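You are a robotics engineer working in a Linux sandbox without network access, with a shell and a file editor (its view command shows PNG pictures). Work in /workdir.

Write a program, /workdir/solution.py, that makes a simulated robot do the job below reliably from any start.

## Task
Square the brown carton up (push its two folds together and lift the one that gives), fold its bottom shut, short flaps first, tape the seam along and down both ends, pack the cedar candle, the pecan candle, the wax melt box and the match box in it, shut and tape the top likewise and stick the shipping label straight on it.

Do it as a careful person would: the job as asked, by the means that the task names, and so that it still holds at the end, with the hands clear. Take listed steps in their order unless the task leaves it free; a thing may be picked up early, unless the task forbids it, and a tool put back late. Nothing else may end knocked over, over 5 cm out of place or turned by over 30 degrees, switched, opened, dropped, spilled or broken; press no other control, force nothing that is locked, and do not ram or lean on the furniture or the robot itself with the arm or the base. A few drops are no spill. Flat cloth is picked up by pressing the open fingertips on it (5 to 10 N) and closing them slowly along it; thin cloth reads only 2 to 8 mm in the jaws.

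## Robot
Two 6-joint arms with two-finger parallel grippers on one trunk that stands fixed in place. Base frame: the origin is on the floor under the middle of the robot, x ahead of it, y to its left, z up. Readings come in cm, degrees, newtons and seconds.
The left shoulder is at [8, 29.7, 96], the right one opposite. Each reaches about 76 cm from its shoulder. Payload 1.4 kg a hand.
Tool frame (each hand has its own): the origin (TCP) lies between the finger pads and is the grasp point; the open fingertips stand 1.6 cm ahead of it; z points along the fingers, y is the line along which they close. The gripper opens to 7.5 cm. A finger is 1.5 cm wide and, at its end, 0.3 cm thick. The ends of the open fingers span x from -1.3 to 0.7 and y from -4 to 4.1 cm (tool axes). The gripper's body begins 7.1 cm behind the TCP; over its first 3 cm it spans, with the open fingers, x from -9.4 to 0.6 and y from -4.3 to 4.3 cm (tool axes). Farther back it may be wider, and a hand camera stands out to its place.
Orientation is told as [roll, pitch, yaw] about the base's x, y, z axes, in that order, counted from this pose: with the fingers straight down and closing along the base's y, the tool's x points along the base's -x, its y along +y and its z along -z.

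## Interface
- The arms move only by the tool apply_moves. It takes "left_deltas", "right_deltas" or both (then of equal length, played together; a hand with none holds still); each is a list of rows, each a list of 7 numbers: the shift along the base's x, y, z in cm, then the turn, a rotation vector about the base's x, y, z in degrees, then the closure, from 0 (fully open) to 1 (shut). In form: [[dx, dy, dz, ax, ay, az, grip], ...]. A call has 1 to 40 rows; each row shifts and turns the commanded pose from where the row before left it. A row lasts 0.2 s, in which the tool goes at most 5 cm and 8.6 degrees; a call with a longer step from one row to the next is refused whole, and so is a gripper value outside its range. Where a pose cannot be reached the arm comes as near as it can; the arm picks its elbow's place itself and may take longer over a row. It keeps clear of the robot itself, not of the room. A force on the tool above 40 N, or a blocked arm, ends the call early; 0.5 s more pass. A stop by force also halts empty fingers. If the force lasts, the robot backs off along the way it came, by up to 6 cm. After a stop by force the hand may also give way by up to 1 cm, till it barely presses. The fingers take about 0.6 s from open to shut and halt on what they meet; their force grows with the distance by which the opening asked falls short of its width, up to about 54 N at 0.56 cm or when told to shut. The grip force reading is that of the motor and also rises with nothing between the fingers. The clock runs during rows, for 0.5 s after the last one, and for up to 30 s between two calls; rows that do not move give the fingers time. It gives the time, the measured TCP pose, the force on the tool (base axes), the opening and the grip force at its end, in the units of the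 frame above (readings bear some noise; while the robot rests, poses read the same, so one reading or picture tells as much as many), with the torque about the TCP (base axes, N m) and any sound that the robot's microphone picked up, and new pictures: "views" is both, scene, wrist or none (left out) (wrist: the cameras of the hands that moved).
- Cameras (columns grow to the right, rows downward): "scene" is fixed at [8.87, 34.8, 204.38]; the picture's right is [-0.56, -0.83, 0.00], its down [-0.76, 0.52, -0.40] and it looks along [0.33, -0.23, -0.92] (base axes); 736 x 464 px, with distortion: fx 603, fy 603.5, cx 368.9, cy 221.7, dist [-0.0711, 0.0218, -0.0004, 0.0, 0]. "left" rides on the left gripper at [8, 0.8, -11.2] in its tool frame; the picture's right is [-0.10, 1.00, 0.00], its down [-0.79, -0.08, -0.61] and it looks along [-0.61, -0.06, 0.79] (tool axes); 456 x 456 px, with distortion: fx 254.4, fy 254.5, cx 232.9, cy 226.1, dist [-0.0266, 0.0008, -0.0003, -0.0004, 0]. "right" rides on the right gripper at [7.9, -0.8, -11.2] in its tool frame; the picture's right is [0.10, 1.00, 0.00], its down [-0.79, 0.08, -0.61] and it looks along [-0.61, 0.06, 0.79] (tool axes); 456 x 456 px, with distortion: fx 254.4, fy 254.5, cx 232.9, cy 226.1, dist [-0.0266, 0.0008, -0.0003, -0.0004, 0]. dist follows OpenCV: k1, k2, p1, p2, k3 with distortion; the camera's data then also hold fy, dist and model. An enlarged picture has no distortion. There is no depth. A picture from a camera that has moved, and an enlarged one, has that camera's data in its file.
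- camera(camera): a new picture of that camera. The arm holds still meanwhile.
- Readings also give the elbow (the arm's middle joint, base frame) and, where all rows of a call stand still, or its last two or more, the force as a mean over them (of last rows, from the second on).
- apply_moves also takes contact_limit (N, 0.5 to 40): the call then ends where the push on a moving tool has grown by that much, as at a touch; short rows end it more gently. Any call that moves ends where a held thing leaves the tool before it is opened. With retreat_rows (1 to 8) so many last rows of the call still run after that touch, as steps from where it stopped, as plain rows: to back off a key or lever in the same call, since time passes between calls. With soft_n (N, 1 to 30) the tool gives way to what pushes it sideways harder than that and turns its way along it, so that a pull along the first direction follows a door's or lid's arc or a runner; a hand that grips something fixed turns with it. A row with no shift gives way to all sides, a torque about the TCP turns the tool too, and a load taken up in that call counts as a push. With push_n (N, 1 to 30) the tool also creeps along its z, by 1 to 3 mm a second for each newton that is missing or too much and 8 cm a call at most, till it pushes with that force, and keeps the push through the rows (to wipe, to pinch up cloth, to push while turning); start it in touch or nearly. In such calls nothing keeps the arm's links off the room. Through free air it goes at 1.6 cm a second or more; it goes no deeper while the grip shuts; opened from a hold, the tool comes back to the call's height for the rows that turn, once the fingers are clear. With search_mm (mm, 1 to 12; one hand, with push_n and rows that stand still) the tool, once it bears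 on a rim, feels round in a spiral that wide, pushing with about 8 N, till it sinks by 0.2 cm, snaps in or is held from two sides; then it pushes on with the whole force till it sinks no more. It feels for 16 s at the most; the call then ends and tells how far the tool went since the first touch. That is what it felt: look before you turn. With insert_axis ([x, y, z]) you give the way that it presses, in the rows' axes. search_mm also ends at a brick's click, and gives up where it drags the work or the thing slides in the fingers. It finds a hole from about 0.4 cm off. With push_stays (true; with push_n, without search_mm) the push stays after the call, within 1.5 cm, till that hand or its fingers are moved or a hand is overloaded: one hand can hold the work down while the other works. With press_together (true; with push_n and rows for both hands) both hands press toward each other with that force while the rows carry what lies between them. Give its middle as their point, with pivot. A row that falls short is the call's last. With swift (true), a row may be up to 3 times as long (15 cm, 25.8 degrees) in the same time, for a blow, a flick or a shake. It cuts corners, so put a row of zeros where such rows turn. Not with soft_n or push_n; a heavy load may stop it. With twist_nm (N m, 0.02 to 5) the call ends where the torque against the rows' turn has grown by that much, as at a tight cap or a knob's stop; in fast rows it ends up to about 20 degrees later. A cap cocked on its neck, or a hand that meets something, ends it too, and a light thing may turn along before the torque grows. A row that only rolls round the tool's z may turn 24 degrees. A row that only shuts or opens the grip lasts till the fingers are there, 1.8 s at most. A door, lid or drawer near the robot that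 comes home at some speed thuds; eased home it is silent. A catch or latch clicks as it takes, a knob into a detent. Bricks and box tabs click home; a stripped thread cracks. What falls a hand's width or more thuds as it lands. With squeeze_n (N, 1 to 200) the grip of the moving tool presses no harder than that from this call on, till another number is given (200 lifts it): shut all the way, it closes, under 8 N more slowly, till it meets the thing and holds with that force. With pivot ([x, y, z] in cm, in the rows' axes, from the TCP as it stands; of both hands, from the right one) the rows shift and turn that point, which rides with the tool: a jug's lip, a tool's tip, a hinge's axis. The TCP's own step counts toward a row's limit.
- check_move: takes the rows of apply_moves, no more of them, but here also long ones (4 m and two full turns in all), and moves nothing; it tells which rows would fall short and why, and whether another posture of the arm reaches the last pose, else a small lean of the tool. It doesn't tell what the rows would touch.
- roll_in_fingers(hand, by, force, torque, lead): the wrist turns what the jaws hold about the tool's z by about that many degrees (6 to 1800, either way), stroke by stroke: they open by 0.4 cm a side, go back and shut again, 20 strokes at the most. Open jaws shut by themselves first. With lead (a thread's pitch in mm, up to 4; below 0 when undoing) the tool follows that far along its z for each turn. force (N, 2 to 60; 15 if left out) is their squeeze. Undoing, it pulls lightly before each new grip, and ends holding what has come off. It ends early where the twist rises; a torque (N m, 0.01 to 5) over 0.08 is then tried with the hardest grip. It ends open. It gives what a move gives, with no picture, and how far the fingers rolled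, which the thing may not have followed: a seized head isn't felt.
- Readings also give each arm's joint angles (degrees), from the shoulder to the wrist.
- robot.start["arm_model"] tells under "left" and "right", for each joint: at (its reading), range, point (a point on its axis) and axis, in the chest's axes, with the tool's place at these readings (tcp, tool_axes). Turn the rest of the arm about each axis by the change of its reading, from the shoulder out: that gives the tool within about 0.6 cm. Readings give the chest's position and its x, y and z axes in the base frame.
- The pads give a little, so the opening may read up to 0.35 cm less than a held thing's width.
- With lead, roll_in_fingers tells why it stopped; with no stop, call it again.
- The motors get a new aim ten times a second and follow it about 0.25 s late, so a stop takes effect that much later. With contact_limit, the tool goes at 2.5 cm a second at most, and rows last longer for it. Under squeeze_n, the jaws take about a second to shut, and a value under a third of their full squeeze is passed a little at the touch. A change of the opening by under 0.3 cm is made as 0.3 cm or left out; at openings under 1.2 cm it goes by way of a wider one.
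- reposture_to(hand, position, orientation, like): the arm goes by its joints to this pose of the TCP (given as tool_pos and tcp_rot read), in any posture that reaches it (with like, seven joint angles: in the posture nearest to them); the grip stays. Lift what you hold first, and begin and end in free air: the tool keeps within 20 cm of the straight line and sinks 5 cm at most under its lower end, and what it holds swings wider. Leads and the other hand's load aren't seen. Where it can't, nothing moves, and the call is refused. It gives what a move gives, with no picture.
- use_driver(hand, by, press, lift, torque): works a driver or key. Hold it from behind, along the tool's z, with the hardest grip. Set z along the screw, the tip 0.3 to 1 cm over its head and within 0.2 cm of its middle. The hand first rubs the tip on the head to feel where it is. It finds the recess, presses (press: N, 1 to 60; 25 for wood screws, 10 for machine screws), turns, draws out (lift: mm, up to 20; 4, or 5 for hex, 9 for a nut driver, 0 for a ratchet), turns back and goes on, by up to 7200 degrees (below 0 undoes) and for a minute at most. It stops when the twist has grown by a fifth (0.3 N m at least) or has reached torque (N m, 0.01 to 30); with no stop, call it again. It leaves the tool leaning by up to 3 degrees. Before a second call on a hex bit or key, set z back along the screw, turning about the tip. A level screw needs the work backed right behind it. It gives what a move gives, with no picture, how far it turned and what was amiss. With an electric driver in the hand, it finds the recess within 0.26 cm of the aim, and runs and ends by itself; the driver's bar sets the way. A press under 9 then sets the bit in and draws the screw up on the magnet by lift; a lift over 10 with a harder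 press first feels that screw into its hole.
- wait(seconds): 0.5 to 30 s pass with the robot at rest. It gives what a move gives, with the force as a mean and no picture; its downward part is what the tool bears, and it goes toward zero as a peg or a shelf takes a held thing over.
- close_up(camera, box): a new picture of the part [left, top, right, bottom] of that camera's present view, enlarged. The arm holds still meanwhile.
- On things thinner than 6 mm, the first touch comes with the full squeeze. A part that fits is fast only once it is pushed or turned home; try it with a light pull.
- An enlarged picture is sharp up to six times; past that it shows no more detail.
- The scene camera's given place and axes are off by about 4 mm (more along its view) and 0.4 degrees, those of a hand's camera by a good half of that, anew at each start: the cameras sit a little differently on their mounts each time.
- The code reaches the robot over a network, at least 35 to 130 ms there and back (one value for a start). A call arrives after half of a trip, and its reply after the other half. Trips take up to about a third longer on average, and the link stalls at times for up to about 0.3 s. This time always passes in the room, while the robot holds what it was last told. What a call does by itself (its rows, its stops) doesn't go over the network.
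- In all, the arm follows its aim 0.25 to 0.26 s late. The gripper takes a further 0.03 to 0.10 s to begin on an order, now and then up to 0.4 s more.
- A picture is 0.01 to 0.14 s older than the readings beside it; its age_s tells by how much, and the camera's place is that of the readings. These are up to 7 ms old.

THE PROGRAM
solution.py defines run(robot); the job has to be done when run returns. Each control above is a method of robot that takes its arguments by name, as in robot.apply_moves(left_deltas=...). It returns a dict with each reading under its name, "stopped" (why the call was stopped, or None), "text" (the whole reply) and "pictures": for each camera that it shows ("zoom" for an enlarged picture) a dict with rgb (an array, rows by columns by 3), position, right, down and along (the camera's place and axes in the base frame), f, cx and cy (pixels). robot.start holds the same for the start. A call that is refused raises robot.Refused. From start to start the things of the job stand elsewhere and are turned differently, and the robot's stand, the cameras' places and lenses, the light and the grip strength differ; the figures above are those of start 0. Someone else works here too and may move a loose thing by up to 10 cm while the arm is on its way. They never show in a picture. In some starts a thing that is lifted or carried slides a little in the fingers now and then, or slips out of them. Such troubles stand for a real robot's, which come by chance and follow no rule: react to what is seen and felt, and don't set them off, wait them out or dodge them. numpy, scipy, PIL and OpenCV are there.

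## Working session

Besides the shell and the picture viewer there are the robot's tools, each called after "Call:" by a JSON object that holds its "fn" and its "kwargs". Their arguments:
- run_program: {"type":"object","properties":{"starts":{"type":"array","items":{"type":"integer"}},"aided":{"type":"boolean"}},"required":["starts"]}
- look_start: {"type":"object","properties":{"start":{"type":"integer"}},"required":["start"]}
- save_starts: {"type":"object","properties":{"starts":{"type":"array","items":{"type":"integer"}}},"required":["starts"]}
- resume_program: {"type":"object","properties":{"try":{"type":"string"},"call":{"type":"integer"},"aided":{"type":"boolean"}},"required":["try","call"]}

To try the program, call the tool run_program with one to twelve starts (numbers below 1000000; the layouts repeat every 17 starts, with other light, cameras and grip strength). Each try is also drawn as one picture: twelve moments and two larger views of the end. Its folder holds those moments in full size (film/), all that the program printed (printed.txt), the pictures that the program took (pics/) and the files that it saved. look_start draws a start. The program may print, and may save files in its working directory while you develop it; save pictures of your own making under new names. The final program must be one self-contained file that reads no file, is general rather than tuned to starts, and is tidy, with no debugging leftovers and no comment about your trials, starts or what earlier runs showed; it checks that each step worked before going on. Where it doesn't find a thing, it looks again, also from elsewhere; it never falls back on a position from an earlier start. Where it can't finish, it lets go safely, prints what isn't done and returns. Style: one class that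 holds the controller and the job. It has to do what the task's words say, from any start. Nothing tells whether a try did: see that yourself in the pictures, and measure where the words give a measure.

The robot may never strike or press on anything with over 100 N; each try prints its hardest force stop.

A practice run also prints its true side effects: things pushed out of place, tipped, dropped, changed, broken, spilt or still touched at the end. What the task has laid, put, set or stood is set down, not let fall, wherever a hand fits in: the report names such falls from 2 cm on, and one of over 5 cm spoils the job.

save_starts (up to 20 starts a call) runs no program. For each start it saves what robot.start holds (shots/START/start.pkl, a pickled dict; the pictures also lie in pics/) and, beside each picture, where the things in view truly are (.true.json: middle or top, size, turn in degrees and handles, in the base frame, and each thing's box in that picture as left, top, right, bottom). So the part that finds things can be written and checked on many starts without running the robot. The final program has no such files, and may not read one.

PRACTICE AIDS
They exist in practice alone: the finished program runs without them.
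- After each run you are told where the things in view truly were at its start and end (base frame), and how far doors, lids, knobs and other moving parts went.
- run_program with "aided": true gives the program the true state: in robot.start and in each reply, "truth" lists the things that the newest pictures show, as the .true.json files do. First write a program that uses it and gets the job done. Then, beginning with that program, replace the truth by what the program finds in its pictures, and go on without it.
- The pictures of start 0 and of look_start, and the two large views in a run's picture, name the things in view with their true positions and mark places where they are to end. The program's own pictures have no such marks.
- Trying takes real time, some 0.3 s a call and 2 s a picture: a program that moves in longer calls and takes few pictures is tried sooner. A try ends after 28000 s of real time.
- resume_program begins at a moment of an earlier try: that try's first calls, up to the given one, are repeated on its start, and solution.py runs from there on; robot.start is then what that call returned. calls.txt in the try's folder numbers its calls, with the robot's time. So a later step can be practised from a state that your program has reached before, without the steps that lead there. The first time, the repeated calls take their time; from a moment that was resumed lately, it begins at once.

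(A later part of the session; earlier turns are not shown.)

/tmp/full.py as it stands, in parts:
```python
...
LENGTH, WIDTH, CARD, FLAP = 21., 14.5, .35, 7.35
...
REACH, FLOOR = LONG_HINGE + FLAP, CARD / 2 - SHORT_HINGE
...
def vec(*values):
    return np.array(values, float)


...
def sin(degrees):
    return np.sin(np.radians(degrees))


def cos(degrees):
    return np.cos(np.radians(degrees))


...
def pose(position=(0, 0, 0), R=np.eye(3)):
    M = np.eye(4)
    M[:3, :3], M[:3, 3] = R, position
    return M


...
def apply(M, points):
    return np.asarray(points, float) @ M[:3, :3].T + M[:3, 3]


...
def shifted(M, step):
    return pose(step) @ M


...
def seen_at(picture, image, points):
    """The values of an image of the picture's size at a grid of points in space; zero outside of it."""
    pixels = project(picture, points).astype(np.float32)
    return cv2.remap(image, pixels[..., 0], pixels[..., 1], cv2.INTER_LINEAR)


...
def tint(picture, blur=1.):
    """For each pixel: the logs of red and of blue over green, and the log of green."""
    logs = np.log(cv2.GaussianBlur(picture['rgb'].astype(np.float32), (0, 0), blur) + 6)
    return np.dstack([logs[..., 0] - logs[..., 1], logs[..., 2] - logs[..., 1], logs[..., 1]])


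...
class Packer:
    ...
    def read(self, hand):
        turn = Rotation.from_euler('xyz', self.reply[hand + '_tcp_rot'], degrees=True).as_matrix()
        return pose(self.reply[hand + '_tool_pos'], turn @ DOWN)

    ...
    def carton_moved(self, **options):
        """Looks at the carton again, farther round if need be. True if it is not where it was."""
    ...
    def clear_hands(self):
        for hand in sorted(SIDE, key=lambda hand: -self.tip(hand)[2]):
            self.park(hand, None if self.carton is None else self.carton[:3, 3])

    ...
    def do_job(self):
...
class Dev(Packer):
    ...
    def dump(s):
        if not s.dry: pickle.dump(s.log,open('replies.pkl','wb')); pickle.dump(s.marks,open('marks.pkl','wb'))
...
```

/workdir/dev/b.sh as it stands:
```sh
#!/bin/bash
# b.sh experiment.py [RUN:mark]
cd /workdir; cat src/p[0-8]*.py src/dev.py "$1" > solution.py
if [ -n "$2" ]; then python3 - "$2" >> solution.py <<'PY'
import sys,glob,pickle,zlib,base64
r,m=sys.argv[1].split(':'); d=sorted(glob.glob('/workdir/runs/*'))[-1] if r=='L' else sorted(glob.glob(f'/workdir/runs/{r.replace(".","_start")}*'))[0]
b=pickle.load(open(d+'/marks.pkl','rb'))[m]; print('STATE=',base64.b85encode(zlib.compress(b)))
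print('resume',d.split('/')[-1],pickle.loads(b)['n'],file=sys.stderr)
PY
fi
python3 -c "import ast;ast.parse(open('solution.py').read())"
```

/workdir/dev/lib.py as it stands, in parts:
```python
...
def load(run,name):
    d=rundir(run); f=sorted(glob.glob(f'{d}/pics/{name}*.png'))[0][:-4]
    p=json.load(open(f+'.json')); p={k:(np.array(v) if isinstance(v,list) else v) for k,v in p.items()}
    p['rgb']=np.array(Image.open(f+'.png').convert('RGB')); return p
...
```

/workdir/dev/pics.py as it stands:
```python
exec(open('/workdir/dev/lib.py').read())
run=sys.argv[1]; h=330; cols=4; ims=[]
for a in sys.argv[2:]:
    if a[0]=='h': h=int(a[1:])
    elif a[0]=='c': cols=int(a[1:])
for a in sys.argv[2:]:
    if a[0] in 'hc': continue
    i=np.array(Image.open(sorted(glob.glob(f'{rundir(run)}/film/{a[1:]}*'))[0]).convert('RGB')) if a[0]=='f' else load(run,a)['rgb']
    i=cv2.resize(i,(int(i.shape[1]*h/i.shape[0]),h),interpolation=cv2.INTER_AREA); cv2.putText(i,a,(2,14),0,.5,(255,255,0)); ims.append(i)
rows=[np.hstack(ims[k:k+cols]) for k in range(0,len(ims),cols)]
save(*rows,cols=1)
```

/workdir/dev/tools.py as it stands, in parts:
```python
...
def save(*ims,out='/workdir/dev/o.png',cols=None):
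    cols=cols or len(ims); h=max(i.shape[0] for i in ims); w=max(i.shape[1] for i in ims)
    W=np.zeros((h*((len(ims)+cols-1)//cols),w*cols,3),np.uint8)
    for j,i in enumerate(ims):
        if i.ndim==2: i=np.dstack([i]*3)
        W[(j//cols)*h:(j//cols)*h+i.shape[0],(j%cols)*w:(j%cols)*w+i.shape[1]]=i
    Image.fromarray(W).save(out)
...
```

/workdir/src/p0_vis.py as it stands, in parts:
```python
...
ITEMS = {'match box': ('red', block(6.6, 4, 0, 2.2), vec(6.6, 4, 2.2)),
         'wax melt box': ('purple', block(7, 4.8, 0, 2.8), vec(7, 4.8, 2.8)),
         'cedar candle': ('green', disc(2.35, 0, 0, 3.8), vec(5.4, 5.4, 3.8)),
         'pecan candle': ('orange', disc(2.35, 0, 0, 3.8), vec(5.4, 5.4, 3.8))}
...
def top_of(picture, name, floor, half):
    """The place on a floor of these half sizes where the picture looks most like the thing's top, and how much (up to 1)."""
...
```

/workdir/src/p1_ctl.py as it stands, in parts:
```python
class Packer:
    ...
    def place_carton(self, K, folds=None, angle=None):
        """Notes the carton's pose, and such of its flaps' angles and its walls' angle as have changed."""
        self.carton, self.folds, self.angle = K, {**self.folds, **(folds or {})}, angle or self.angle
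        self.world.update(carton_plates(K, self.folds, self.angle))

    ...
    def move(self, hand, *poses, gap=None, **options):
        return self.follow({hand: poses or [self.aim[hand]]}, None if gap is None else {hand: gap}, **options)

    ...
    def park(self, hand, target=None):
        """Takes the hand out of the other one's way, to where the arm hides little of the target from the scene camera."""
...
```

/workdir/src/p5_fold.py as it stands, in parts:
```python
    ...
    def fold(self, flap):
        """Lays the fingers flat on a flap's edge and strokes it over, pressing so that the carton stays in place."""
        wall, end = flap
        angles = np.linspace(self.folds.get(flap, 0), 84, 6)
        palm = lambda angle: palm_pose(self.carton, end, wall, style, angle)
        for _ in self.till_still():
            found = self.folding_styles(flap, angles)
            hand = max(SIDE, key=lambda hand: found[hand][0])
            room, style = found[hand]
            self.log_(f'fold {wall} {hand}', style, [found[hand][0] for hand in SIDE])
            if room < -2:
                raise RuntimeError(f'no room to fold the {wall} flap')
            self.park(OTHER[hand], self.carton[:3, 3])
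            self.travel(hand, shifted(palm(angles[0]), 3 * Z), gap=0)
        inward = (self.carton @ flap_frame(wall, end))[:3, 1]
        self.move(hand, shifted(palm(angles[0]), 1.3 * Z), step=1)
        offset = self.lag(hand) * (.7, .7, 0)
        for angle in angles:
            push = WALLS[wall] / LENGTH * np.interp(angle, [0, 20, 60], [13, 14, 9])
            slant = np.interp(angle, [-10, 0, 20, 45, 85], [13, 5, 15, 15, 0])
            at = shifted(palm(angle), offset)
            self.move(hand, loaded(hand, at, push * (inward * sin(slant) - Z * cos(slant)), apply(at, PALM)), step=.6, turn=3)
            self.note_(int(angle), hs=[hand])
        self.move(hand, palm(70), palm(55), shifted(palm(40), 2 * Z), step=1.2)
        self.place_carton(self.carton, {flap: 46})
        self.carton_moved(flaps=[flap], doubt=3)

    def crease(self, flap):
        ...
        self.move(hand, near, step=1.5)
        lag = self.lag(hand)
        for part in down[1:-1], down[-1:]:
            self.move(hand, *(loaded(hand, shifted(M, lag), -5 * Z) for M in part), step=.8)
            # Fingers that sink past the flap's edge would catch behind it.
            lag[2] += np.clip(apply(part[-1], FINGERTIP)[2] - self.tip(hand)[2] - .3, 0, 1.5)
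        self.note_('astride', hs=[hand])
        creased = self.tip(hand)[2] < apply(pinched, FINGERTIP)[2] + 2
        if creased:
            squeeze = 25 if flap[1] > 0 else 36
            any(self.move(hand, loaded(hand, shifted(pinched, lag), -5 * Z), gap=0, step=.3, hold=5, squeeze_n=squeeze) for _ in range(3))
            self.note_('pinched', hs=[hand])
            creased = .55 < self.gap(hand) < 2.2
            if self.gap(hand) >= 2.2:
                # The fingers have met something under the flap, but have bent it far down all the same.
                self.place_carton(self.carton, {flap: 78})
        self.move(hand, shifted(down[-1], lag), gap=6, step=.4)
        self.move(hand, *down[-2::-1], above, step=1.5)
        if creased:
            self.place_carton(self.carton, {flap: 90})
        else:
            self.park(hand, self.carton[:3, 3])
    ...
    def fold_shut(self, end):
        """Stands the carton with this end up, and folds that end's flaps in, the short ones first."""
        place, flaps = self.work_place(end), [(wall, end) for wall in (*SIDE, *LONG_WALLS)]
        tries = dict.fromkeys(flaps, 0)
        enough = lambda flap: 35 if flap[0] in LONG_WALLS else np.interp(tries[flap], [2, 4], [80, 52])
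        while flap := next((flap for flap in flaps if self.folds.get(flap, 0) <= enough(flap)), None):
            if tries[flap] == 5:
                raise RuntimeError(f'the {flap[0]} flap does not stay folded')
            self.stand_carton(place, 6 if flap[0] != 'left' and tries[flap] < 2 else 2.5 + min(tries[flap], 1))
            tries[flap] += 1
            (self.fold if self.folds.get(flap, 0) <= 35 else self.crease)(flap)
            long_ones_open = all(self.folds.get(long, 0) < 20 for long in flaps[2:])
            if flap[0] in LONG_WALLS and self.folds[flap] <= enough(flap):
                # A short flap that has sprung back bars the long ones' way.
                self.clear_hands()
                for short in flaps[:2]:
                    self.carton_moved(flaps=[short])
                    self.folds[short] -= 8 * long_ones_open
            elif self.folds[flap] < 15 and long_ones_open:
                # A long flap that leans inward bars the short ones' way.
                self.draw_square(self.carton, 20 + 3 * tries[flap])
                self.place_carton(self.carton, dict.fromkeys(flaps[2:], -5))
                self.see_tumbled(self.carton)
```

View /workdir/dev/o.png

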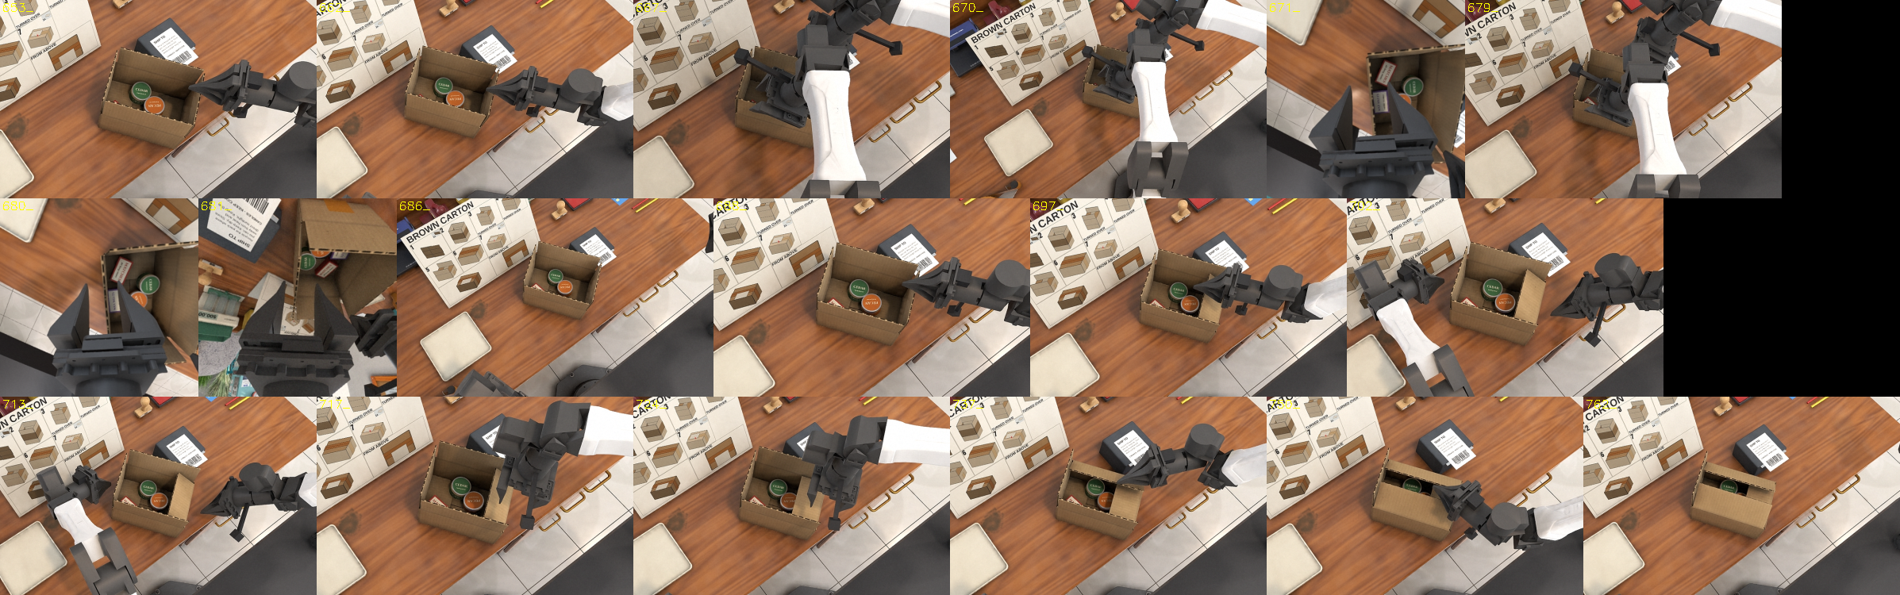

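```bash
cd /workdir && grep -n "def see_tumbled" -A42 src/p4_turn.py src/p2_see.py | cut -d- -f3- ; grep -n "def draw_square" -A30 src/p4_turn.py | cut -d- -f2-; grep -n "def place_carton" -A12 src/p*.py | cut -d- -f3-; grep -n "def work_place" -A22 src/p*.py | cut -d- -f3-; grep -n "^def palm_pose" -A16 src/p0*.py | cut -d- -f3-
```

```text
src/p4_turn.py:115:    def see_tumbled(self, before):
        """Finds the carton where it is thought to be, or else near there or where it was before, turned and tumbled."""
        expected, angle, found = self.carton, self.angle, []
        if self.look_at_carton(doubt=4, bent=4) > GOOD_FIT:
            return
        self.place_carton(expected, angle=angle)
        self.clear_hands()
        ways_up = list(dict.fromkeys([quarters(expected), quarters(before), 0, 1, 2, 3]))
        for way_up, yaw, K in itertools.product(ways_up, (0, 60, -60), (expected, before)):
            guess = turned(K, K[:3, 3], Z, yaw) @ spun(90 * (way_up - quarters(K)), 0)
            self.place_carton(standing(guess, self.folds, angle), angle=angle)
            found.append((self.look_at_carton(doubt=10, bent=8) - .05 * ways_up.index(way_up), self.carton, self.angle))
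            if found[-1][0] > GOOD_FIT + .07:
                break
        match, K, seen = max(found, key=lambda sight: sight[0])
        self.place_carton(K if match > POOR_FIT else expected, angle=seen if match > POOR_FIT else angle)
        if match <= POOR_FIT:
            raise RuntimeError('the carton is lost from sight')

    def next_turn(self, goal):
        """Where to set the carton down after a quarter turn toward the goal; or first, where it lies too cramped for that."""
        K, steps = self.carton, [goal]
        near = lambda M: [standing(shifted(M, (x, y, 0)), self.folds) for x in (0, 2, -2, 4, -4) for y in (0, 3, -3)]
        yawed = lambda M, yaw: turned(M, M[:3, 3], Z, yaw - heading(M[:, 0]))
        toward = lambda yaw, most: heading(K[:, 0]) + np.clip(wrap(yaw - heading(K[:, 0])), -most, most)

        def roomiest(places):
            found = []
            for M in sorted(places, key=lambda M: -min(self.carton_room(M), 2))[:6]:
                found.append((min(self.carton_room(M), self.carry_plan(M)[0]), M))
                if found[-1][0] > ENOUGH_ROOM:
                    break
            return max(found, key=lambda place: place[0])

        if (quarters(goal) - quarters(K)) % 2 == 0:
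            steps = [M for turn in (90, -90) for M in near(blend(K @ spun(180, 0), goal, .5) @ spun(turn, 0))]
        elif not self.folds:
            steps = near(yawed(shifted(goal, 2 * X), toward(heading(goal[:, 0]), 20)))
        room, step = roomiest(steps)
        if room < ENOUGH_ROOM:
            more, aside = roomiest(near(yawed(pose(step[:3, 3], K[:3, :3]), toward(75, 35))))
            if more > room + .2 and apart(K, aside) > 3:
                return aside
89:    def draw_square(self, goal, spread=0):
        """Takes the standing carton by two of its upright flaps, draws it square, and slides it to the goal.

        Spread: by how many degrees it bends the two long flaps outward meanwhile.
        """
        def room(pair):
            rooms, walls, paths, balls = zip(*pair)
            lever = np.linalg.norm((paths[0] - paths[1])[1, :3, 3])
            return min(*rooms, arm_gap(*balls).min() - 3) - 5 * (walls[0] == walls[1]) + .05 * (lever - 20)

        for _ in self.till_still(bent=3):
            pairs = itertools.product(*(self.flap_grips(hand, goal, spread) for hand in SIDE))
            pair = self.best(list(pairs), room, 'draw the carton square')
            paths = {hand: path for hand, (_, _, path, _) in zip(SIDE, pair)}
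            for hand in SIDE:
                self.travel(hand, paths[hand][0], gap=5)
        stages = lambda *numbers: {hand: path[list(numbers)] for hand, path in paths.items()}
        self.follow(stages(1), step=1)
        self.follow({}, dict.fromkeys(SIDE, 0), hold=6, squeeze_n=SQUEEZE)
        self.note_('gripped')
        self.follow(stages(2, 3), step=.8, turn=2, hold=2)
        self.note_('drawn')
        self.follow({}, dict.fromkeys(SIDE, 4), hold=3)
        self.follow(stages(4), step=1.2)
        self.place_carton(goal, angle=90)

    def see_tumbled(self, before):
        """Finds the carton where it is thought to be, or else near there or where it was before, turned and tumbled."""
        expected, angle, found = self.carton, self.angle, []
        if self.look_at_carton(doubt=4, bent=4) > GOOD_FIT:
            return
src/p1_ctl.py:57:    def place_carton(self, K, folds=None, angle=None):
        """Notes the carton's pose, and such of its flaps' angles and its walls' angle as have changed."""
        self.carton, self.folds, self.angle = K, {**self.folds, **(folds or {})}, angle or self.angle
        self.world.update(carton_plates(K, self.folds, self.angle))

    def place_item(self, name, M):
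        """Notes where the thing stands: on the tray, or on the table beside it."""
        half = ITEMS[name][2] / 2
        beside = 'tray' in self.world and box_gap(np.array([[*M[:2, 3], TRAY, 0]]), self.world['tray']) > 2
        M = pose((*M[:2, 3], (TABLE if beside else TRAY) + half[2]), M[:3, :3])
        self.items[name], self.world['item ' + name] = M, (M, half[1:] if 'candle' in name else half)

    # ---- moving
src/p6_gun.py:136:    def work_place(self, end):
        """Where the carton stands, with this end up, so that the hands can fold and tape it."""
        folds = {(wall, -1): 90 * (end > 0) for wall in WALLS}

        def room(K):
            pinching = [self.rooms(hand, [[self.pinch_pose(hand, K, pose(2 * end * Z), 32, swing, 2)] for swing in (0, 20, 40, 55)], 0,
                                   ('table', 'carton'), give=5)[0].max() for hand in SIDE]
            return (min(3, self.carton_room(K, folds), self.taping_room(K, end), *pinching)
                    - .04 * np.linalg.norm(K[:2, 3] - (45, 0)) - .06 * heading(K[:, 0]) + 2)
        return self.best([standing(pose((x, y, 0), rot(Z, yaw) @ np.diag([1., end, end])), folds) for x in range(39, 52, 2)
                          for y in range(-10, 11, 3) for yaw in (36, 41, 46)], room, 'work on the carton')

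    def roller_at(self, seam):
        return apply(inverse(seam) @ self.measured('left') @ inverse(self.grip), ROLLER)

    def roll(self, seam, way):
        """Rolls on from the first point of the way, leading the soft arm by what it trails and easing off where it sticks.

        False if the tape is heard to snap between the way's two ends.
        """
        places = np.array([(along, 0, height) for along, height, *_ in way])
        push = unit(vec(way[0][3], 0, -way[0][4]))
        seam = seam @ pose(.7 * push * np.clip((self.roller_at(seam) - places[0]) @ push, -1.5, 1.5))
src/p0_geom.py:471:def palm_pose(K, end, wall, style, angle):
    """The pose of a hand whose fingers lie with their flat side on a flap's edge.

    Style: the place along the flap, the fingers' heading off the inward one, their dip at first and at last, the roll.
    """
    along, across, first, last, roll = np.moveaxis(np.asarray(style, float), -1, 0)
    dip = first + (last - first) * np.clip((angle - 40) / 45, 0, 1)
    R = Rotation.from_euler('ZXZ', np.stack([across, -90 - dip, 90 + roll], -1), degrees=True).as_matrix()
    edge = apply(flap_frame(wall, end, angle), np.stack(np.broadcast_arrays(along, -CARD / 2, FLAP), -1))
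    M = np.zeros(R.shape[:-2] + (4, 4))
    M[..., :3, :3], M[..., :3, 3], M[..., 3, 3] = R, apply(inverse(flap_frame(wall, end)), edge) - R @ PALM, 1
    return K @ flap_frame(wall, end) @ M


def creasing_path(K, flap, style):
    """The poses of a hand that goes astride a wall. Style: its place, its lean along and at first across the wall, its roll."""
    along, lean, across, roll = style
```

```bash
cd /workdir && ls runs/112_start254/pics/*.png | xargs -n1 basename | awk -F_ '$1>595 && $1<654' | tr '\n' ' '; N=$(ls runs/112_start254/pics/*.png | xargs -n1 basename | awk -F_ '$1>605 && $1<654 {print $1"_"}' | tail -12); python3 dev/pics.py 112.254 $N h290 c6; python3 - <<'E'
from PIL import Image
i=Image.open('/workdir/dev/o.png'); print(i.size); i.thumbnail((1900,1900)); i.save('/workdir/dev/o.png')
E
```

```text
596_left.png 608_zoom.png 609_left.png 610_left.png 613_zoom.png 622_zoom.png 623_zoom.png 627_zoom.png 628_left.png 629_zoom.png 630_left.png 634_zoom.png 635_left.png 636_zoom.png 637_left.png 645_zoom.png 646_left.png 647_zoom.png 648_left.png 653_zoom.png (2256, 580)
```

View /workdir/dev/o.png

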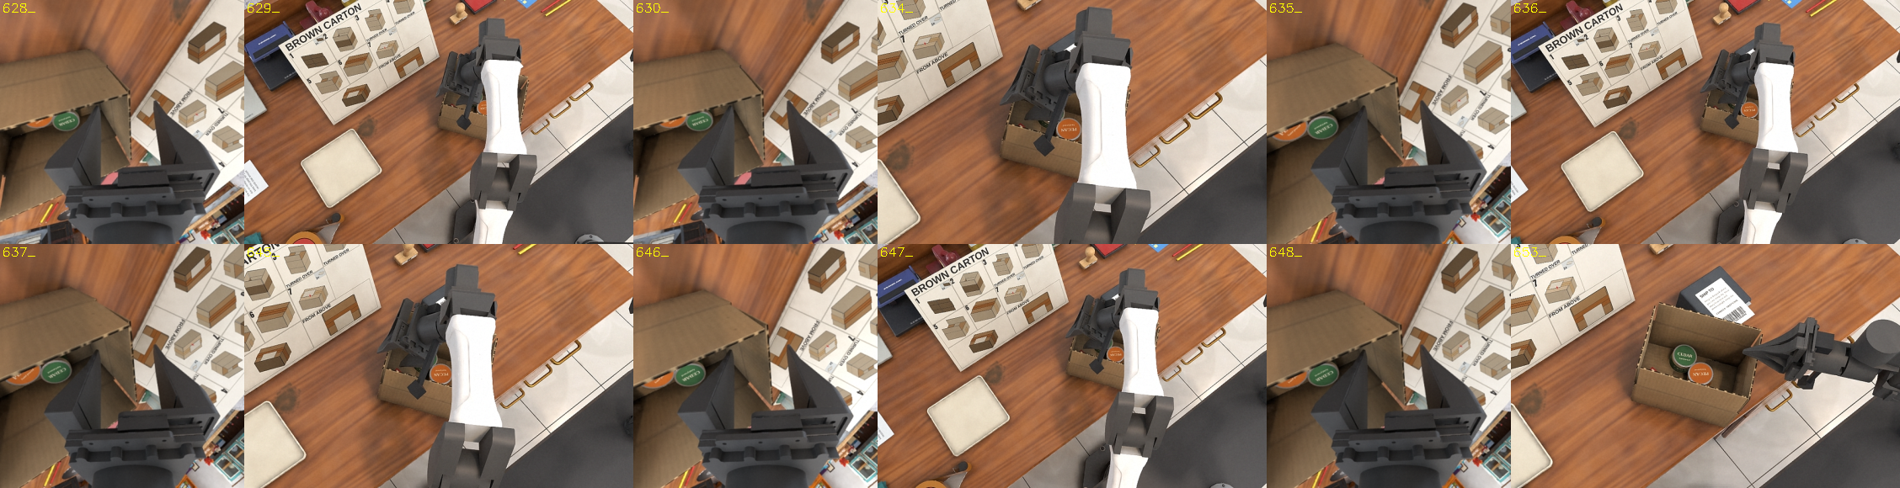

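```bash
cd /workdir && python3 dev/pics.py 112.254 610_ 613_ 622_ 653_ h380 c4; sed -n '612,658p' runs/112_start254/calls.txt | awk '{printf "%s:%s%s ",$1,substr($2,2),substr($4,1,2)}'; grep -n "def stand_carton" -A24 src/p4_turn.py | cut -d- -f2-
```

```text
612:224.7ca 613:228.0ap 614:232.9ap 615:238.3ap 616:240.0ap 617:241.8ap 618:242.0cl 619:242.1ca 620:242.3ca 621:244.5ap 622:247.5ap 623:248.5ap 624:253.7ap 625:253.8cl 626:262.7ap 627:262.8cl 628:264.6ap 629:268.4ap 630:270.0ap 631:271.9ap 632:273.6ap 633:275.2ap 634:276.8ap 635:280.3ap 636:280.4cl 637:285.2ap 638:286.6ap 639:295.2ap 640:295.4cl 641:297.3ap 642:298.6ap 643:301.2ap 644:302.7ap 645:304.1ap 646:305.6ap 647:306.8ap 648:308.0ap 649:310.3ap 650:312.1ap 651:312.3cl 652:315.1ap 653:319.2ap 654:324.2ap 655:324.4cl 656:326.1ap 657:329.5ap 658:330.8ap 160:    def stand_carton(self, goal, slack):
        """Brings the carton to within the slack of this pose: a quarter turn at a time, and by sliding it."""
        for moves in range(9):
            if quarters(self.carton) == 1 and not self.folds and abs(self.angle - 90) > 7:
                self.square_up()
            K, askew = self.carton, not self.folds and abs(self.angle - 90) > 4 + moves
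            if quarters(K) != quarters(goal):
                self.carry(self.next_turn(goal))
            elif askew or apart(K, goal) > max(slack, min(1 + moves, 3)):
                (self.carry if self.folds else self.draw_square)(blend(K, goal, 1 / steps_between(K, goal, 30, 50)))
            else:
                return
            self.see_tumbled(K)
        raise RuntimeError('the carton does not come to stand in its place')

    def carton_room(self, K, folds=None):
        """How much room the carton has at this pose, from the things round it and from the table's edge."""
        points = plate_points(carton_plates(K, self.folds if folds is None else folds))
        return min(self.clear_of(points), points[:, 0].min() - self.edge + (4 if quarters(K) == 2 else 6))
```

View /workdir/dev/o.png

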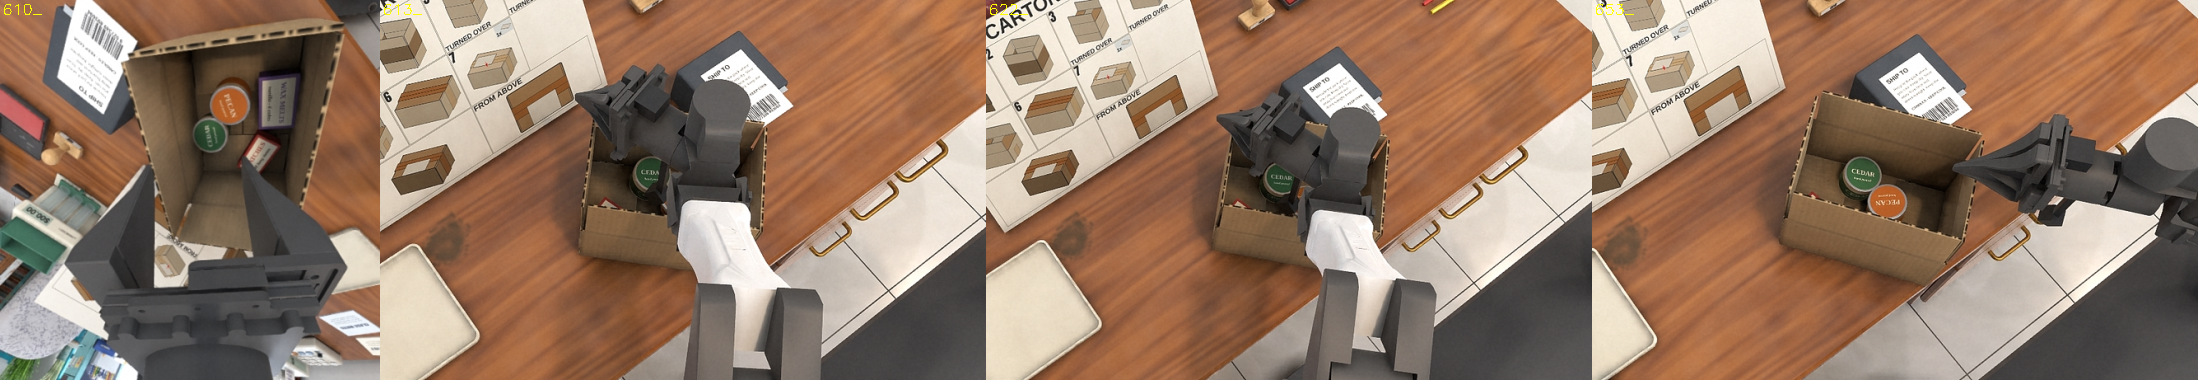

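```bash
cd /workdir && python3 - <<'E'
import re
s=open('src/p0_vis.py').read()
for n in ('fit_boxes','card_views','outline_match'):
    m=re.search(r'^def '+n+r'\(.*?(?=^def |^[A-Z_]+ =)',s,re.S|re.M); print(m.group(0).rstrip())
E
cat > dev/top2.py <<'E'
exec(open('/workdir/dev/lib.py').read())
D=pickle.load(open('/tmp/tops.pkl','rb')); rows=[]
for run,n,pic,K,where,tilt in D:
    if len(where)<4: continue
    pic={**pic,'rgb':cv2.imdecode(pic['rgb'],1)}
    t=tint(pic,.8)
    for name in ITEMS:
        w=where[name]; inside=abs(w[0])<10.5 and abs(w[1])<7.3 and w[2]<0
        if abs(w[0])<12 and abs(w[1])<9 and w[2]>=0: continue
        M,score=top_of(pic,name,K@pose(FLOOR*Z),(LENGTH/2+.5,WIDTH/2+.5))
        ring=apply(K@pose(FLOOR*Z)@M,np.array([(2*cos(a),2*sin(a),1.9) for a in range(0,360,15)]))
        v=seen_at(pic,t,ring[None])[0]; st=np.quantile(np.hypot(v[:,0],v[:,1]),.6)
        rows.append((name,inside,np.linalg.norm(M[:2,3]-w[:2]),score,st,run,n))
pickle.dump(rows,open('/tmp/toprows.pkl','wb'))
for name in ITEMS:
    for lab,sel in (('hit',lambda r:r[1] and r[2]<1.5),('absent',lambda r:not r[1])):
        a=np.array([r[3:5] for r in rows if r[0]==name and sel(r)]); b=a[a[:,0]>.33]
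        print(name[:5],lab,len(a),'score',np.quantile(a[:,0],[.01,.05,.5,.95,.99,1]).round(2),len(b),'strength',np.quantile(b[:,1],[0,.01,.5,.99,1]).round(2) if len(b) else '')
E
time python3 dev/top2.py
```

```text
def fit_boxes(views, build, guess, spread, reaches, random, spacing=1.):
    """The parameters for which the boxes that build makes of them lie on the edges in the pictures, and how well (0 to 1).

    Views: pictures with the likeness of their pixels to the thing. Reaches: cm searched in each round.
    """
    guess, spread = np.array(guess, float), np.array(spread, float)
    best, bins = guess, 24
    for reach in reaches:
        boxes, moved = build(best), [build(best + step) for step in np.diag(.02 * spread)]
        slopes, evidence = [], []
        for picture, likeness in views:
            numbers, local, normals, outline = visible_edges(picture, boxes, spacing)
            if len(numbers) < 8:
                continue
            points = on_boxes(boxes, numbers, local)
            pixels = project(picture, points)
            pitch = np.maximum(.5, reach / bins * picture['f'] / ((points - picture['position']) @ picture['along']))
            slopes.append([((project(picture, on_boxes(b, numbers, local)) - pixels) * normals).sum(1) / pitch / .02 for b in moved])
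            evidence.append(edge_evidence(picture, likeness, pixels, normals, outline, pitch[:, None] * np.arange(-bins - 4, bins + 5)))
        if not slopes:
            return guess, 0.
        slopes, evidence = np.hstack(slopes), np.vstack(evidence)
        step, quality = climb(slopes, evidence, (best - guess) / spread, random)
        best = best + step * spread
    return best, quality
match hit 1446 score [0.36 0.48 0.92 0.96 0.97 0.98] 1438 strength [0.06 0.13 0.45 0.63 0.73]
match absent 61 score [0.1  0.16 0.17 0.19 0.2  0.21] 0 strength 
wax m hit 1081 score [0.34 0.45 0.62 0.8  0.84 0.87] 1073 strength [0.08 0.1  0.16 0.27 0.29]
wax m absent 467 score [0.15 0.16 0.17 0.19 0.23 0.25] 0 strength 
cedar hit 476 score [0.63 0.74 0.91 0.97 0.98 0.99] 474 strength [0.46 0.49 0.58 0.67 0.69]
cedar absent 1025 score [0.07 0.09 0.15 0.19 0.21 0.26] 0 strength 
pecan hit 167 score [0.28 0.35 0.81 0.91 0.95 0.97] 162 strength [0.72 0.78 0.99 1.14 1.18]
pecan absent 1432 score [0.16 0.18 0.24 0.34 0.38 0.46] 86 strength [0.36 0.37 0.43 0.5  0.51]Traceback (most recent call last):
  File "<stdin>", line 4, in <module>
AttributeError: 'NoneType' object has no attribute 'group'

real	7m8.853s
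user	6m53.947s
sys	0m5.397s
```

```bash
cd /workdir && sed -i "s/^D=pickle.load(open('\/tmp\/fl.pkl','rb'));/D=[o for o in pickle.load(open('\/tmp\/fl.pkl','rb')) if o[6] is not None and not (o[4][0]=='right' and o[5]<5 and o[1]%3)];/" dev/fl2.py && time python3 dev/fl2.py 200
```

```text
(('left', -1), False) [80, 81, 82, 85, 85, 85, 85, 86, 86, 86, 86, 86, 86, 87, 87, 87, 87, 88, 88, 88, 88, 88, 88, 89, 89, 89, 89, 89, 89, 89, 89, 90, 90, 90, 90, 90, 90, 90, 90, 90, 90, 91, 91, 91, 91, 91, 91, 91, 91, 92, 92, 92, 92, 92, 93, 93, 93, 93, 95, 95]
(('left', -1), True) [-6, 1, 3, 45, 89, 89, 90, 91]
(('left', 1), False) [79, 79, 81, 81, 81, 81, 81, 82, 82, 82, 83, 83, 83, 83, 84, 84, 84, 84, 85, 85, 85, 85, 85, 85, 85, 85, 85, 86, 86, 86, 86, 86, 86, 86, 86, 86, 87, 87, 87, 88, 88, 89, 89, 89, 90, 91, 92, 93, 100]
(('left', 1), True) [0, 0, 1, 2, 2, 3, 37, 92, 96]
(('right', -1), False) [84]
(('right', -1), True) [-12, -1, -1, -1, -1, -1, 0, 0, 0, 0, 0, 0, 0, 0, 0, 0, 0, 0, 1, 1, 2, 2, 2, 3, 4, 46, 72, 86, 88, 90]
(('right', 1), False) [85, 88, 94]
(('right', 1), True) [-2, -2, -1, -1, 0, 0, 0, 0, 1, 1, 2, 2, 82, 96, 96]
('101_start218', 144, ('right', -1), -0.0, 86, np.float32(0.64), [[5.6, 5.1], [5.6, 5.4]])
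('084_start129', 192, ('right', -1), -0.9, 88, np.float32(0.07), [[0.7, 0.7], [0.7, 0.6]])
('081_start134', 534, ('right', 1), -0.0, 82, np.float32(0.87), [[4.6, 4.4], [4.6, 4.8]])
('084_start127', 831, ('right', -1), 1.1, 90, np.float32(0.23), [[1.1, 1.0], [1.1, 1.1]])
('084_start129', 192, ('left', -1), -1.2, 89, np.float32(0.05), [[0.6, 0.7], [0.6, 0.6]])
('084_start131', 115, ('left', -1), 1.2, 90, np.float32(0.15), [[2.0, 1.8], [2.0, 1.8]])
('083_start136', 94, ('left', -1), -0.0, 91, np.float32(0.21), [[1.3, 1.3], [1.3, 1.3]])
('101_start206', 615, ('right', 1), -1.4, 96, np.float32(0.57), [[3.9, 3.8], [3.9, 3.9]])
('085_start147', 531, ('right', 1), -0.0, 96, np.float32(0.69), [[4.6, 4.2], [4.6, 4.6]])
('086_start184', 138, ('right', -1), 0.0, 72, np.float32(0.72), [[5.2, 5.1], [5.2, 5.1]])
('086_start173', 385, ('left', 1), 1.2, 96, np.float32(0.8), [[4.9, 4.7], [4.9, 4.9]])
('083_start135', 90, ('left', -1), 1.4, 89, np.float32(0.14), [[0.8, 0.8], [0.8, 0.8]])
('084_start129', 186, ('left', 1), 0.1, 92, np.float32(0.12), [[1.1, 1.0], [1.1, 1.0]])
real	2m56.892s
user	5m39.050s
sys	0m3.176s
```

```bash
cd /workdir && python3 - <<'E'
p='src/p5_fold.py'; s=open(p).read()
s=s.replace("""        self.place_carton(self.carton, {flap: 46})
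        self.carton_moved(flaps=[flap], doubt=3)
""","""        self.see_flap(flap, 46)

    def see_flap(self, flap, expected):
        \"\"\"Takes the hands out of the view, and sees how far the flap is folded. Nearly level counts as level.\"\"\"
        self.place_carton(self.carton, {flap: expected})
        self.clear_hands()
        self.carton_moved(flaps=[flap], doubt=3)
        if expected == 90 and self.folds[flap] > 75:
            self.place_carton(self.carton, {flap: 90})
""")
s=s.replace("""        if creased:
            self.place_carton(self.carton, {flap: 90})
        else:
            self.park(hand, self.carton[:3, 3])
        self.carton_moved(flaps=[flap] * (not creased), doubt=3)
""","""        self.see_flap(flap, 90 if creased else self.folds[flap])
""")
s=s.replace("""                self.clear_hands()
                for short in flaps[:2]:""","""                for short in flaps[:2]:""")
open(p,'w').write(s)
E
grep -n "def park" -A22 src/p1_ctl.py | cut -d- -f2-
cat > dev/e3.py <<'E'
def experiment(c):
    take,fold=c.take_item,c.fold; n=[0,0]
    def t(name,tilts):
        ok=take(name,tilts); n[0]+=1
        if n[0]==1:
            c.move('left',shifted(c.aim['left'],vec(1,1,-5.5)),step=1); h=c.held; c.held=None
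            c.move('left',gap=7.4,hold=3); c.move('left',shifted(c.aim['left'],8*Z)); c.held=h; c.move('left',gap=0,hold=5)
        return ok
    def f(flap):
        n[1]+=1
        if n[1]==1: c.place_carton(c.carton,{flap:46})
        else: fold(flap)
    c.take_item,c.fold=t,f; c.stop=10; c.do_job()
E
dev/b.sh dev/e3.py 101.204:s8; ls -d runs/101_*
```

```text
236:    def park(self, hand, target=None):
        """Takes the hand out of the other one's way, to where the arm hides little of the target from the scene camera."""
        target = vec(45, 0, TABLE + 5) if target is None else target
        places = [(swing, out, z) for swing in (20, 40, 60, 80, 100) for out, z in ((22, 101), (30, 104))]
        poses = np.array([pose(arm_base(hand) * (1, 1, 0) + rot(Z, SIDE[hand] * swing) @ (out, 0, z), leaning(SIDE[hand] * swing, 20))
                          for swing, out, z in places])
        points = grid(pose(target), np.linspace(-15, 15, 7), np.linspace(-20, 20, 9))
        hides = [hidden(self.scene['position'], points, balls + (0, 0, 0, 1)).mean()
                 for balls in self.balls(hand, solve_joints(hand, poses)[0])]
        goal = poses[np.argmin(np.array(hides) + np.linspace(0, .06, len(poses)))]
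        if np.linalg.norm(self.aim[hand][:3, 3] - goal[:3, 3]) > 2:
            self.travel(hand, goal)
runs/101_start204
runs/101_start206
runs/101_start207
runs/101_start208
runs/101_start209
runs/101_start210
runs/101_start211
runs/101_start212
runs/101_start214
runs/101_start215
runs/101_start217
runs/101_start218resume 101_start204 852
```

Call:
{"fn": "resume_program", "kwargs": {"try": "101_start204", "call": 852, "aided": true}}

```text
start 204: the program crashed; ended at 1658 s after 12 calls; force stops 0; side effects: none; picture: runs/113_start204/film.png
truly, at the start (base frame, cm): brown carton middle [46.5, 7.2, 76.2], turned -90.0 degrees; cedar candle middle [57.5, 34.5, 78.3], turned -90.0 degrees; brown carton inside top [42.0, 7.2, 83.6], turned -90.0 degrees; pecan candle middle [49.7, 25.5, 78.3], turned -90.0 degrees; wax melt box middle [57.7, 25.5, 77.8], turned -90.0 degrees; match box middle [49.5, 34.6, 77.5], turned -90.0 degrees; shipping label middle [50.9, -29.5, 83.5], turned -90.0 degrees; brown carton back bottom flap middle [37.7, -7.3, 77.1], turned to 0.0 degrees (shut 90.0, open 0.0); brown carton front bottom flap middle [37.7, 7.2, 76.2], turned to 0.0 degrees (shut 90.0, open 0.0); brown carton left bottom flap middle [38.1, 10.5, 76.8], turned to 0.0 degrees (shut 90.0, open 0.0); brown carton back wall middle [46.5, -7.3, 77.1], turned to 178.0 degrees (shut 90.0, open 0.0); brown carton left wall middle [46.5, 10.5, 76.8], turned to 2.0 degrees (shut 90.0, open 0.0); teal t-shirt middle [44.1, 68.9, 79.1], its own corners (two of the hem, then the upper outer ends) [[40.9, 67.8, 76.9], [43.5, 67.1, 76.1], [49.9, 60.3, 76.1], [41.4, 78.9, 76.2]], the middle of its top edge [48.5, 70.6, 76.2], 21% lying open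; brown carton back top flap middle [55.3, -7.3, 77.1], turned to 0.0 degrees (shut 90.0, open 0.0); red tape gun middle [50.0, 48.5, 78.9], turned 0.0 degrees; brown carton front top flap middle [55.3, 7.2, 76.2], turned to 0.0 degrees (shut 90.0, open 0.0)
truly, at the end (base frame, cm): brown carton middle [51.8, -6.8, 81.2], turned -130.0 degrees; cedar candle middle [51.0, -3.3, 78.5], turned -100.0 degrees; pecan candle middle [51.3, 26.6, 78.3], turned -88.0 degrees; shipping label middle [50.9, -29.5, 83.5], turned -90.0 degrees; order tray middle [54.1, 29.9, 76.6], turned -88.0 degrees; brown carton left top flap middle [53.1, 6.2, 89.6], turned to -0.4 degrees (shut 90.0, open 0.0); brown carton left wall middle [53.1, 6.2, 81.2], turned to 89.5 degrees (shut 90.0, open 0.0); brown carton back top flap middle [40.5, 2.8, 90.0], turned to 0.4 degrees (shut 90.0, open 0.0); brown carton left bottom flap middle [50.7, 3.3, 76.6], turned to 89.8 degrees (shut 90.0, open 0.0); brown carton back wall middle [40.4, 2.8, 81.2], turned to 90.5 degrees (shut 90.0, open 0.0); red tape gun middle [33.0, 52.9, 78.9], turned -44.0 degrees; brown carton right top flap middle [39.2, -10.2, 89.6], turned to -1.0 degrees (shut 90.0, open 0.0); leaflet middle [76.0, 4.0, 89.3], turned -90.0 degrees; brown carton front top flap middle [51.9, -6.8, 90.0], turned to -1.3 degrees (shut 90.0, open 0.0); brown carton front bottom flap middle [49.0, -4.4, 76.2], turned to 90.1 degrees (shut 90.0, open 0.0); label feeder middle [53.5, -29.5, 79.7], turned -90.0 degrees
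truly, parts that move: brown carton back bottom flap turns from 90 (shut) to 0 (open) degrees: 0 at the start, -2.3 to 90.4 on the way, 90.1 at the end; brown carton front bottom flap turns from 90 (shut) to 0 (open) degrees: 0 at the start, 0 to 90.4 on the way, 90.1 at the end; brown carton left bottom flap turns from 90 (shut) to 0 (open) degrees: 0 at the start, -0.6 to 165.6 on the way, 89.8 at the end; brown carton back wall turns from 90 (shut) to 0 (open) degrees: 178 at the start, 45 to 178 on the way, 90.5 at the end; brown carton left wall turns from 90 (shut) to 0 (open) degrees: 2 at the start, 2 to 135 on the way, 89.5 at the end; brown carton back top flap turns from 90 (shut) to 0 (open) degrees: 0 at the start, -1 to 8.8 on the way, 0.4 at the end; brown carton front top flap turns from 90 (shut) to 0 (open) degrees: 0 at the start, -2.7 to 6.6 on the way, -1.3 at the end; brown carton left top flap turns from 90 (shut) to 0 (open) degrees: -0.5 at the start, -0.5 to -0.4 on the way, -0.4 at the end

attempt>pack>t>move>follow>check_hold
[#864 Run the pecan candle slipped out of the fingers] real 28
Traceback (most recent call last):
  File "solution.py", line 2563, in attempt
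    step(*arguments)
    ~~~~^^^^^^^^^^^^
  File "solution.py", line 2420, in pack
    elif self.take_item(name, tilts):
         ~~~~~~~~~~~~~~^^^^^^^^^^^^^
  File "solution.py", line 2757, in t
    c.move('left',gap=7.4,hold=3); c.move('left',shifted(c.aim['left'],8*Z)); c.held=h; c.move('left',gap=0,hold=5)
                                                                                        ~~~~~~^^^^^^^^^^^^^^^^^^^^^
  File "solution.py", line 1021, in move
    return self.follow({hand: poses or [self.aim[hand]]}, None if gap is None else {hand: gap}, **options)
           ~~~~~~~~~~~^^^^^^^^^^^^^^^^^^^^^^^^^^^^^^^^^^^^^^^^^^^^^^^^^^^^^^^^^^^^^^^^^^^^^^^^^^^^^^^^^^^^
  File "solution.py", line 995, in follow
    self.check_hold()
    ~~~~~~~~~~~~~~~^^
  File "solution.py", line 1015, in check_hold
    raise RuntimeError(f'the {name} slipped out of the fingers')
RuntimeError: the pecan candle slipped out of the fingers

During handling of the above exception, another exception occurred:

Traceback (most recent call last):
  File "solution.py", line 2720, in run
    with (contextlib.redirect_stdout(open('log.txt','w',buffering=1)) if globals().get('QUIET') and not c.dry else contextlib.nullcontext()): experiment(c)
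                                                                                                                                              ~~~~~~~~~~^^^
  File "solution.py", line 2763, in experiment
    c.take_item,c.fold=t,f; c.stop=10; c.do_job()
                                       ~~~~~~~~^^
  File "solution.py", line 2581, in do_job
    if self.attempt(*step):
       ~~~~~~~~~~~~^^^^^^^
  File "solution.py", line 2565, in attempt
    self.trouble_(trouble)
    ~~~~~~~~~~~~~^^^^^^^^^
  File "solution.py", line 2618, in trouble_
    s.mark(f'e{s.troubles}')
    ~~~~~~^^^^^^^^^^^^^^^^^^
  File "solution.py", line 2627, in mark
    s.marks[name]=pickle.dumps(st); print(f'\n@{name}={s.n} t{s.reply["t"]:.0f}',end=' ')
                  ~~~~~~~~~~~~^^^^
AttributeError: Can't get local object 'experiment.<locals>.t'
```

```bash
cd /workdir && sed -i 's/c.take_item,c.fold=t,f;/Dev.take_item,Dev.fold=staticmethod(t),staticmethod(f);/' dev/e3.py && dev/b.sh dev/e3.py 101.204:s8
```

```text
resume 101_start204 852
```

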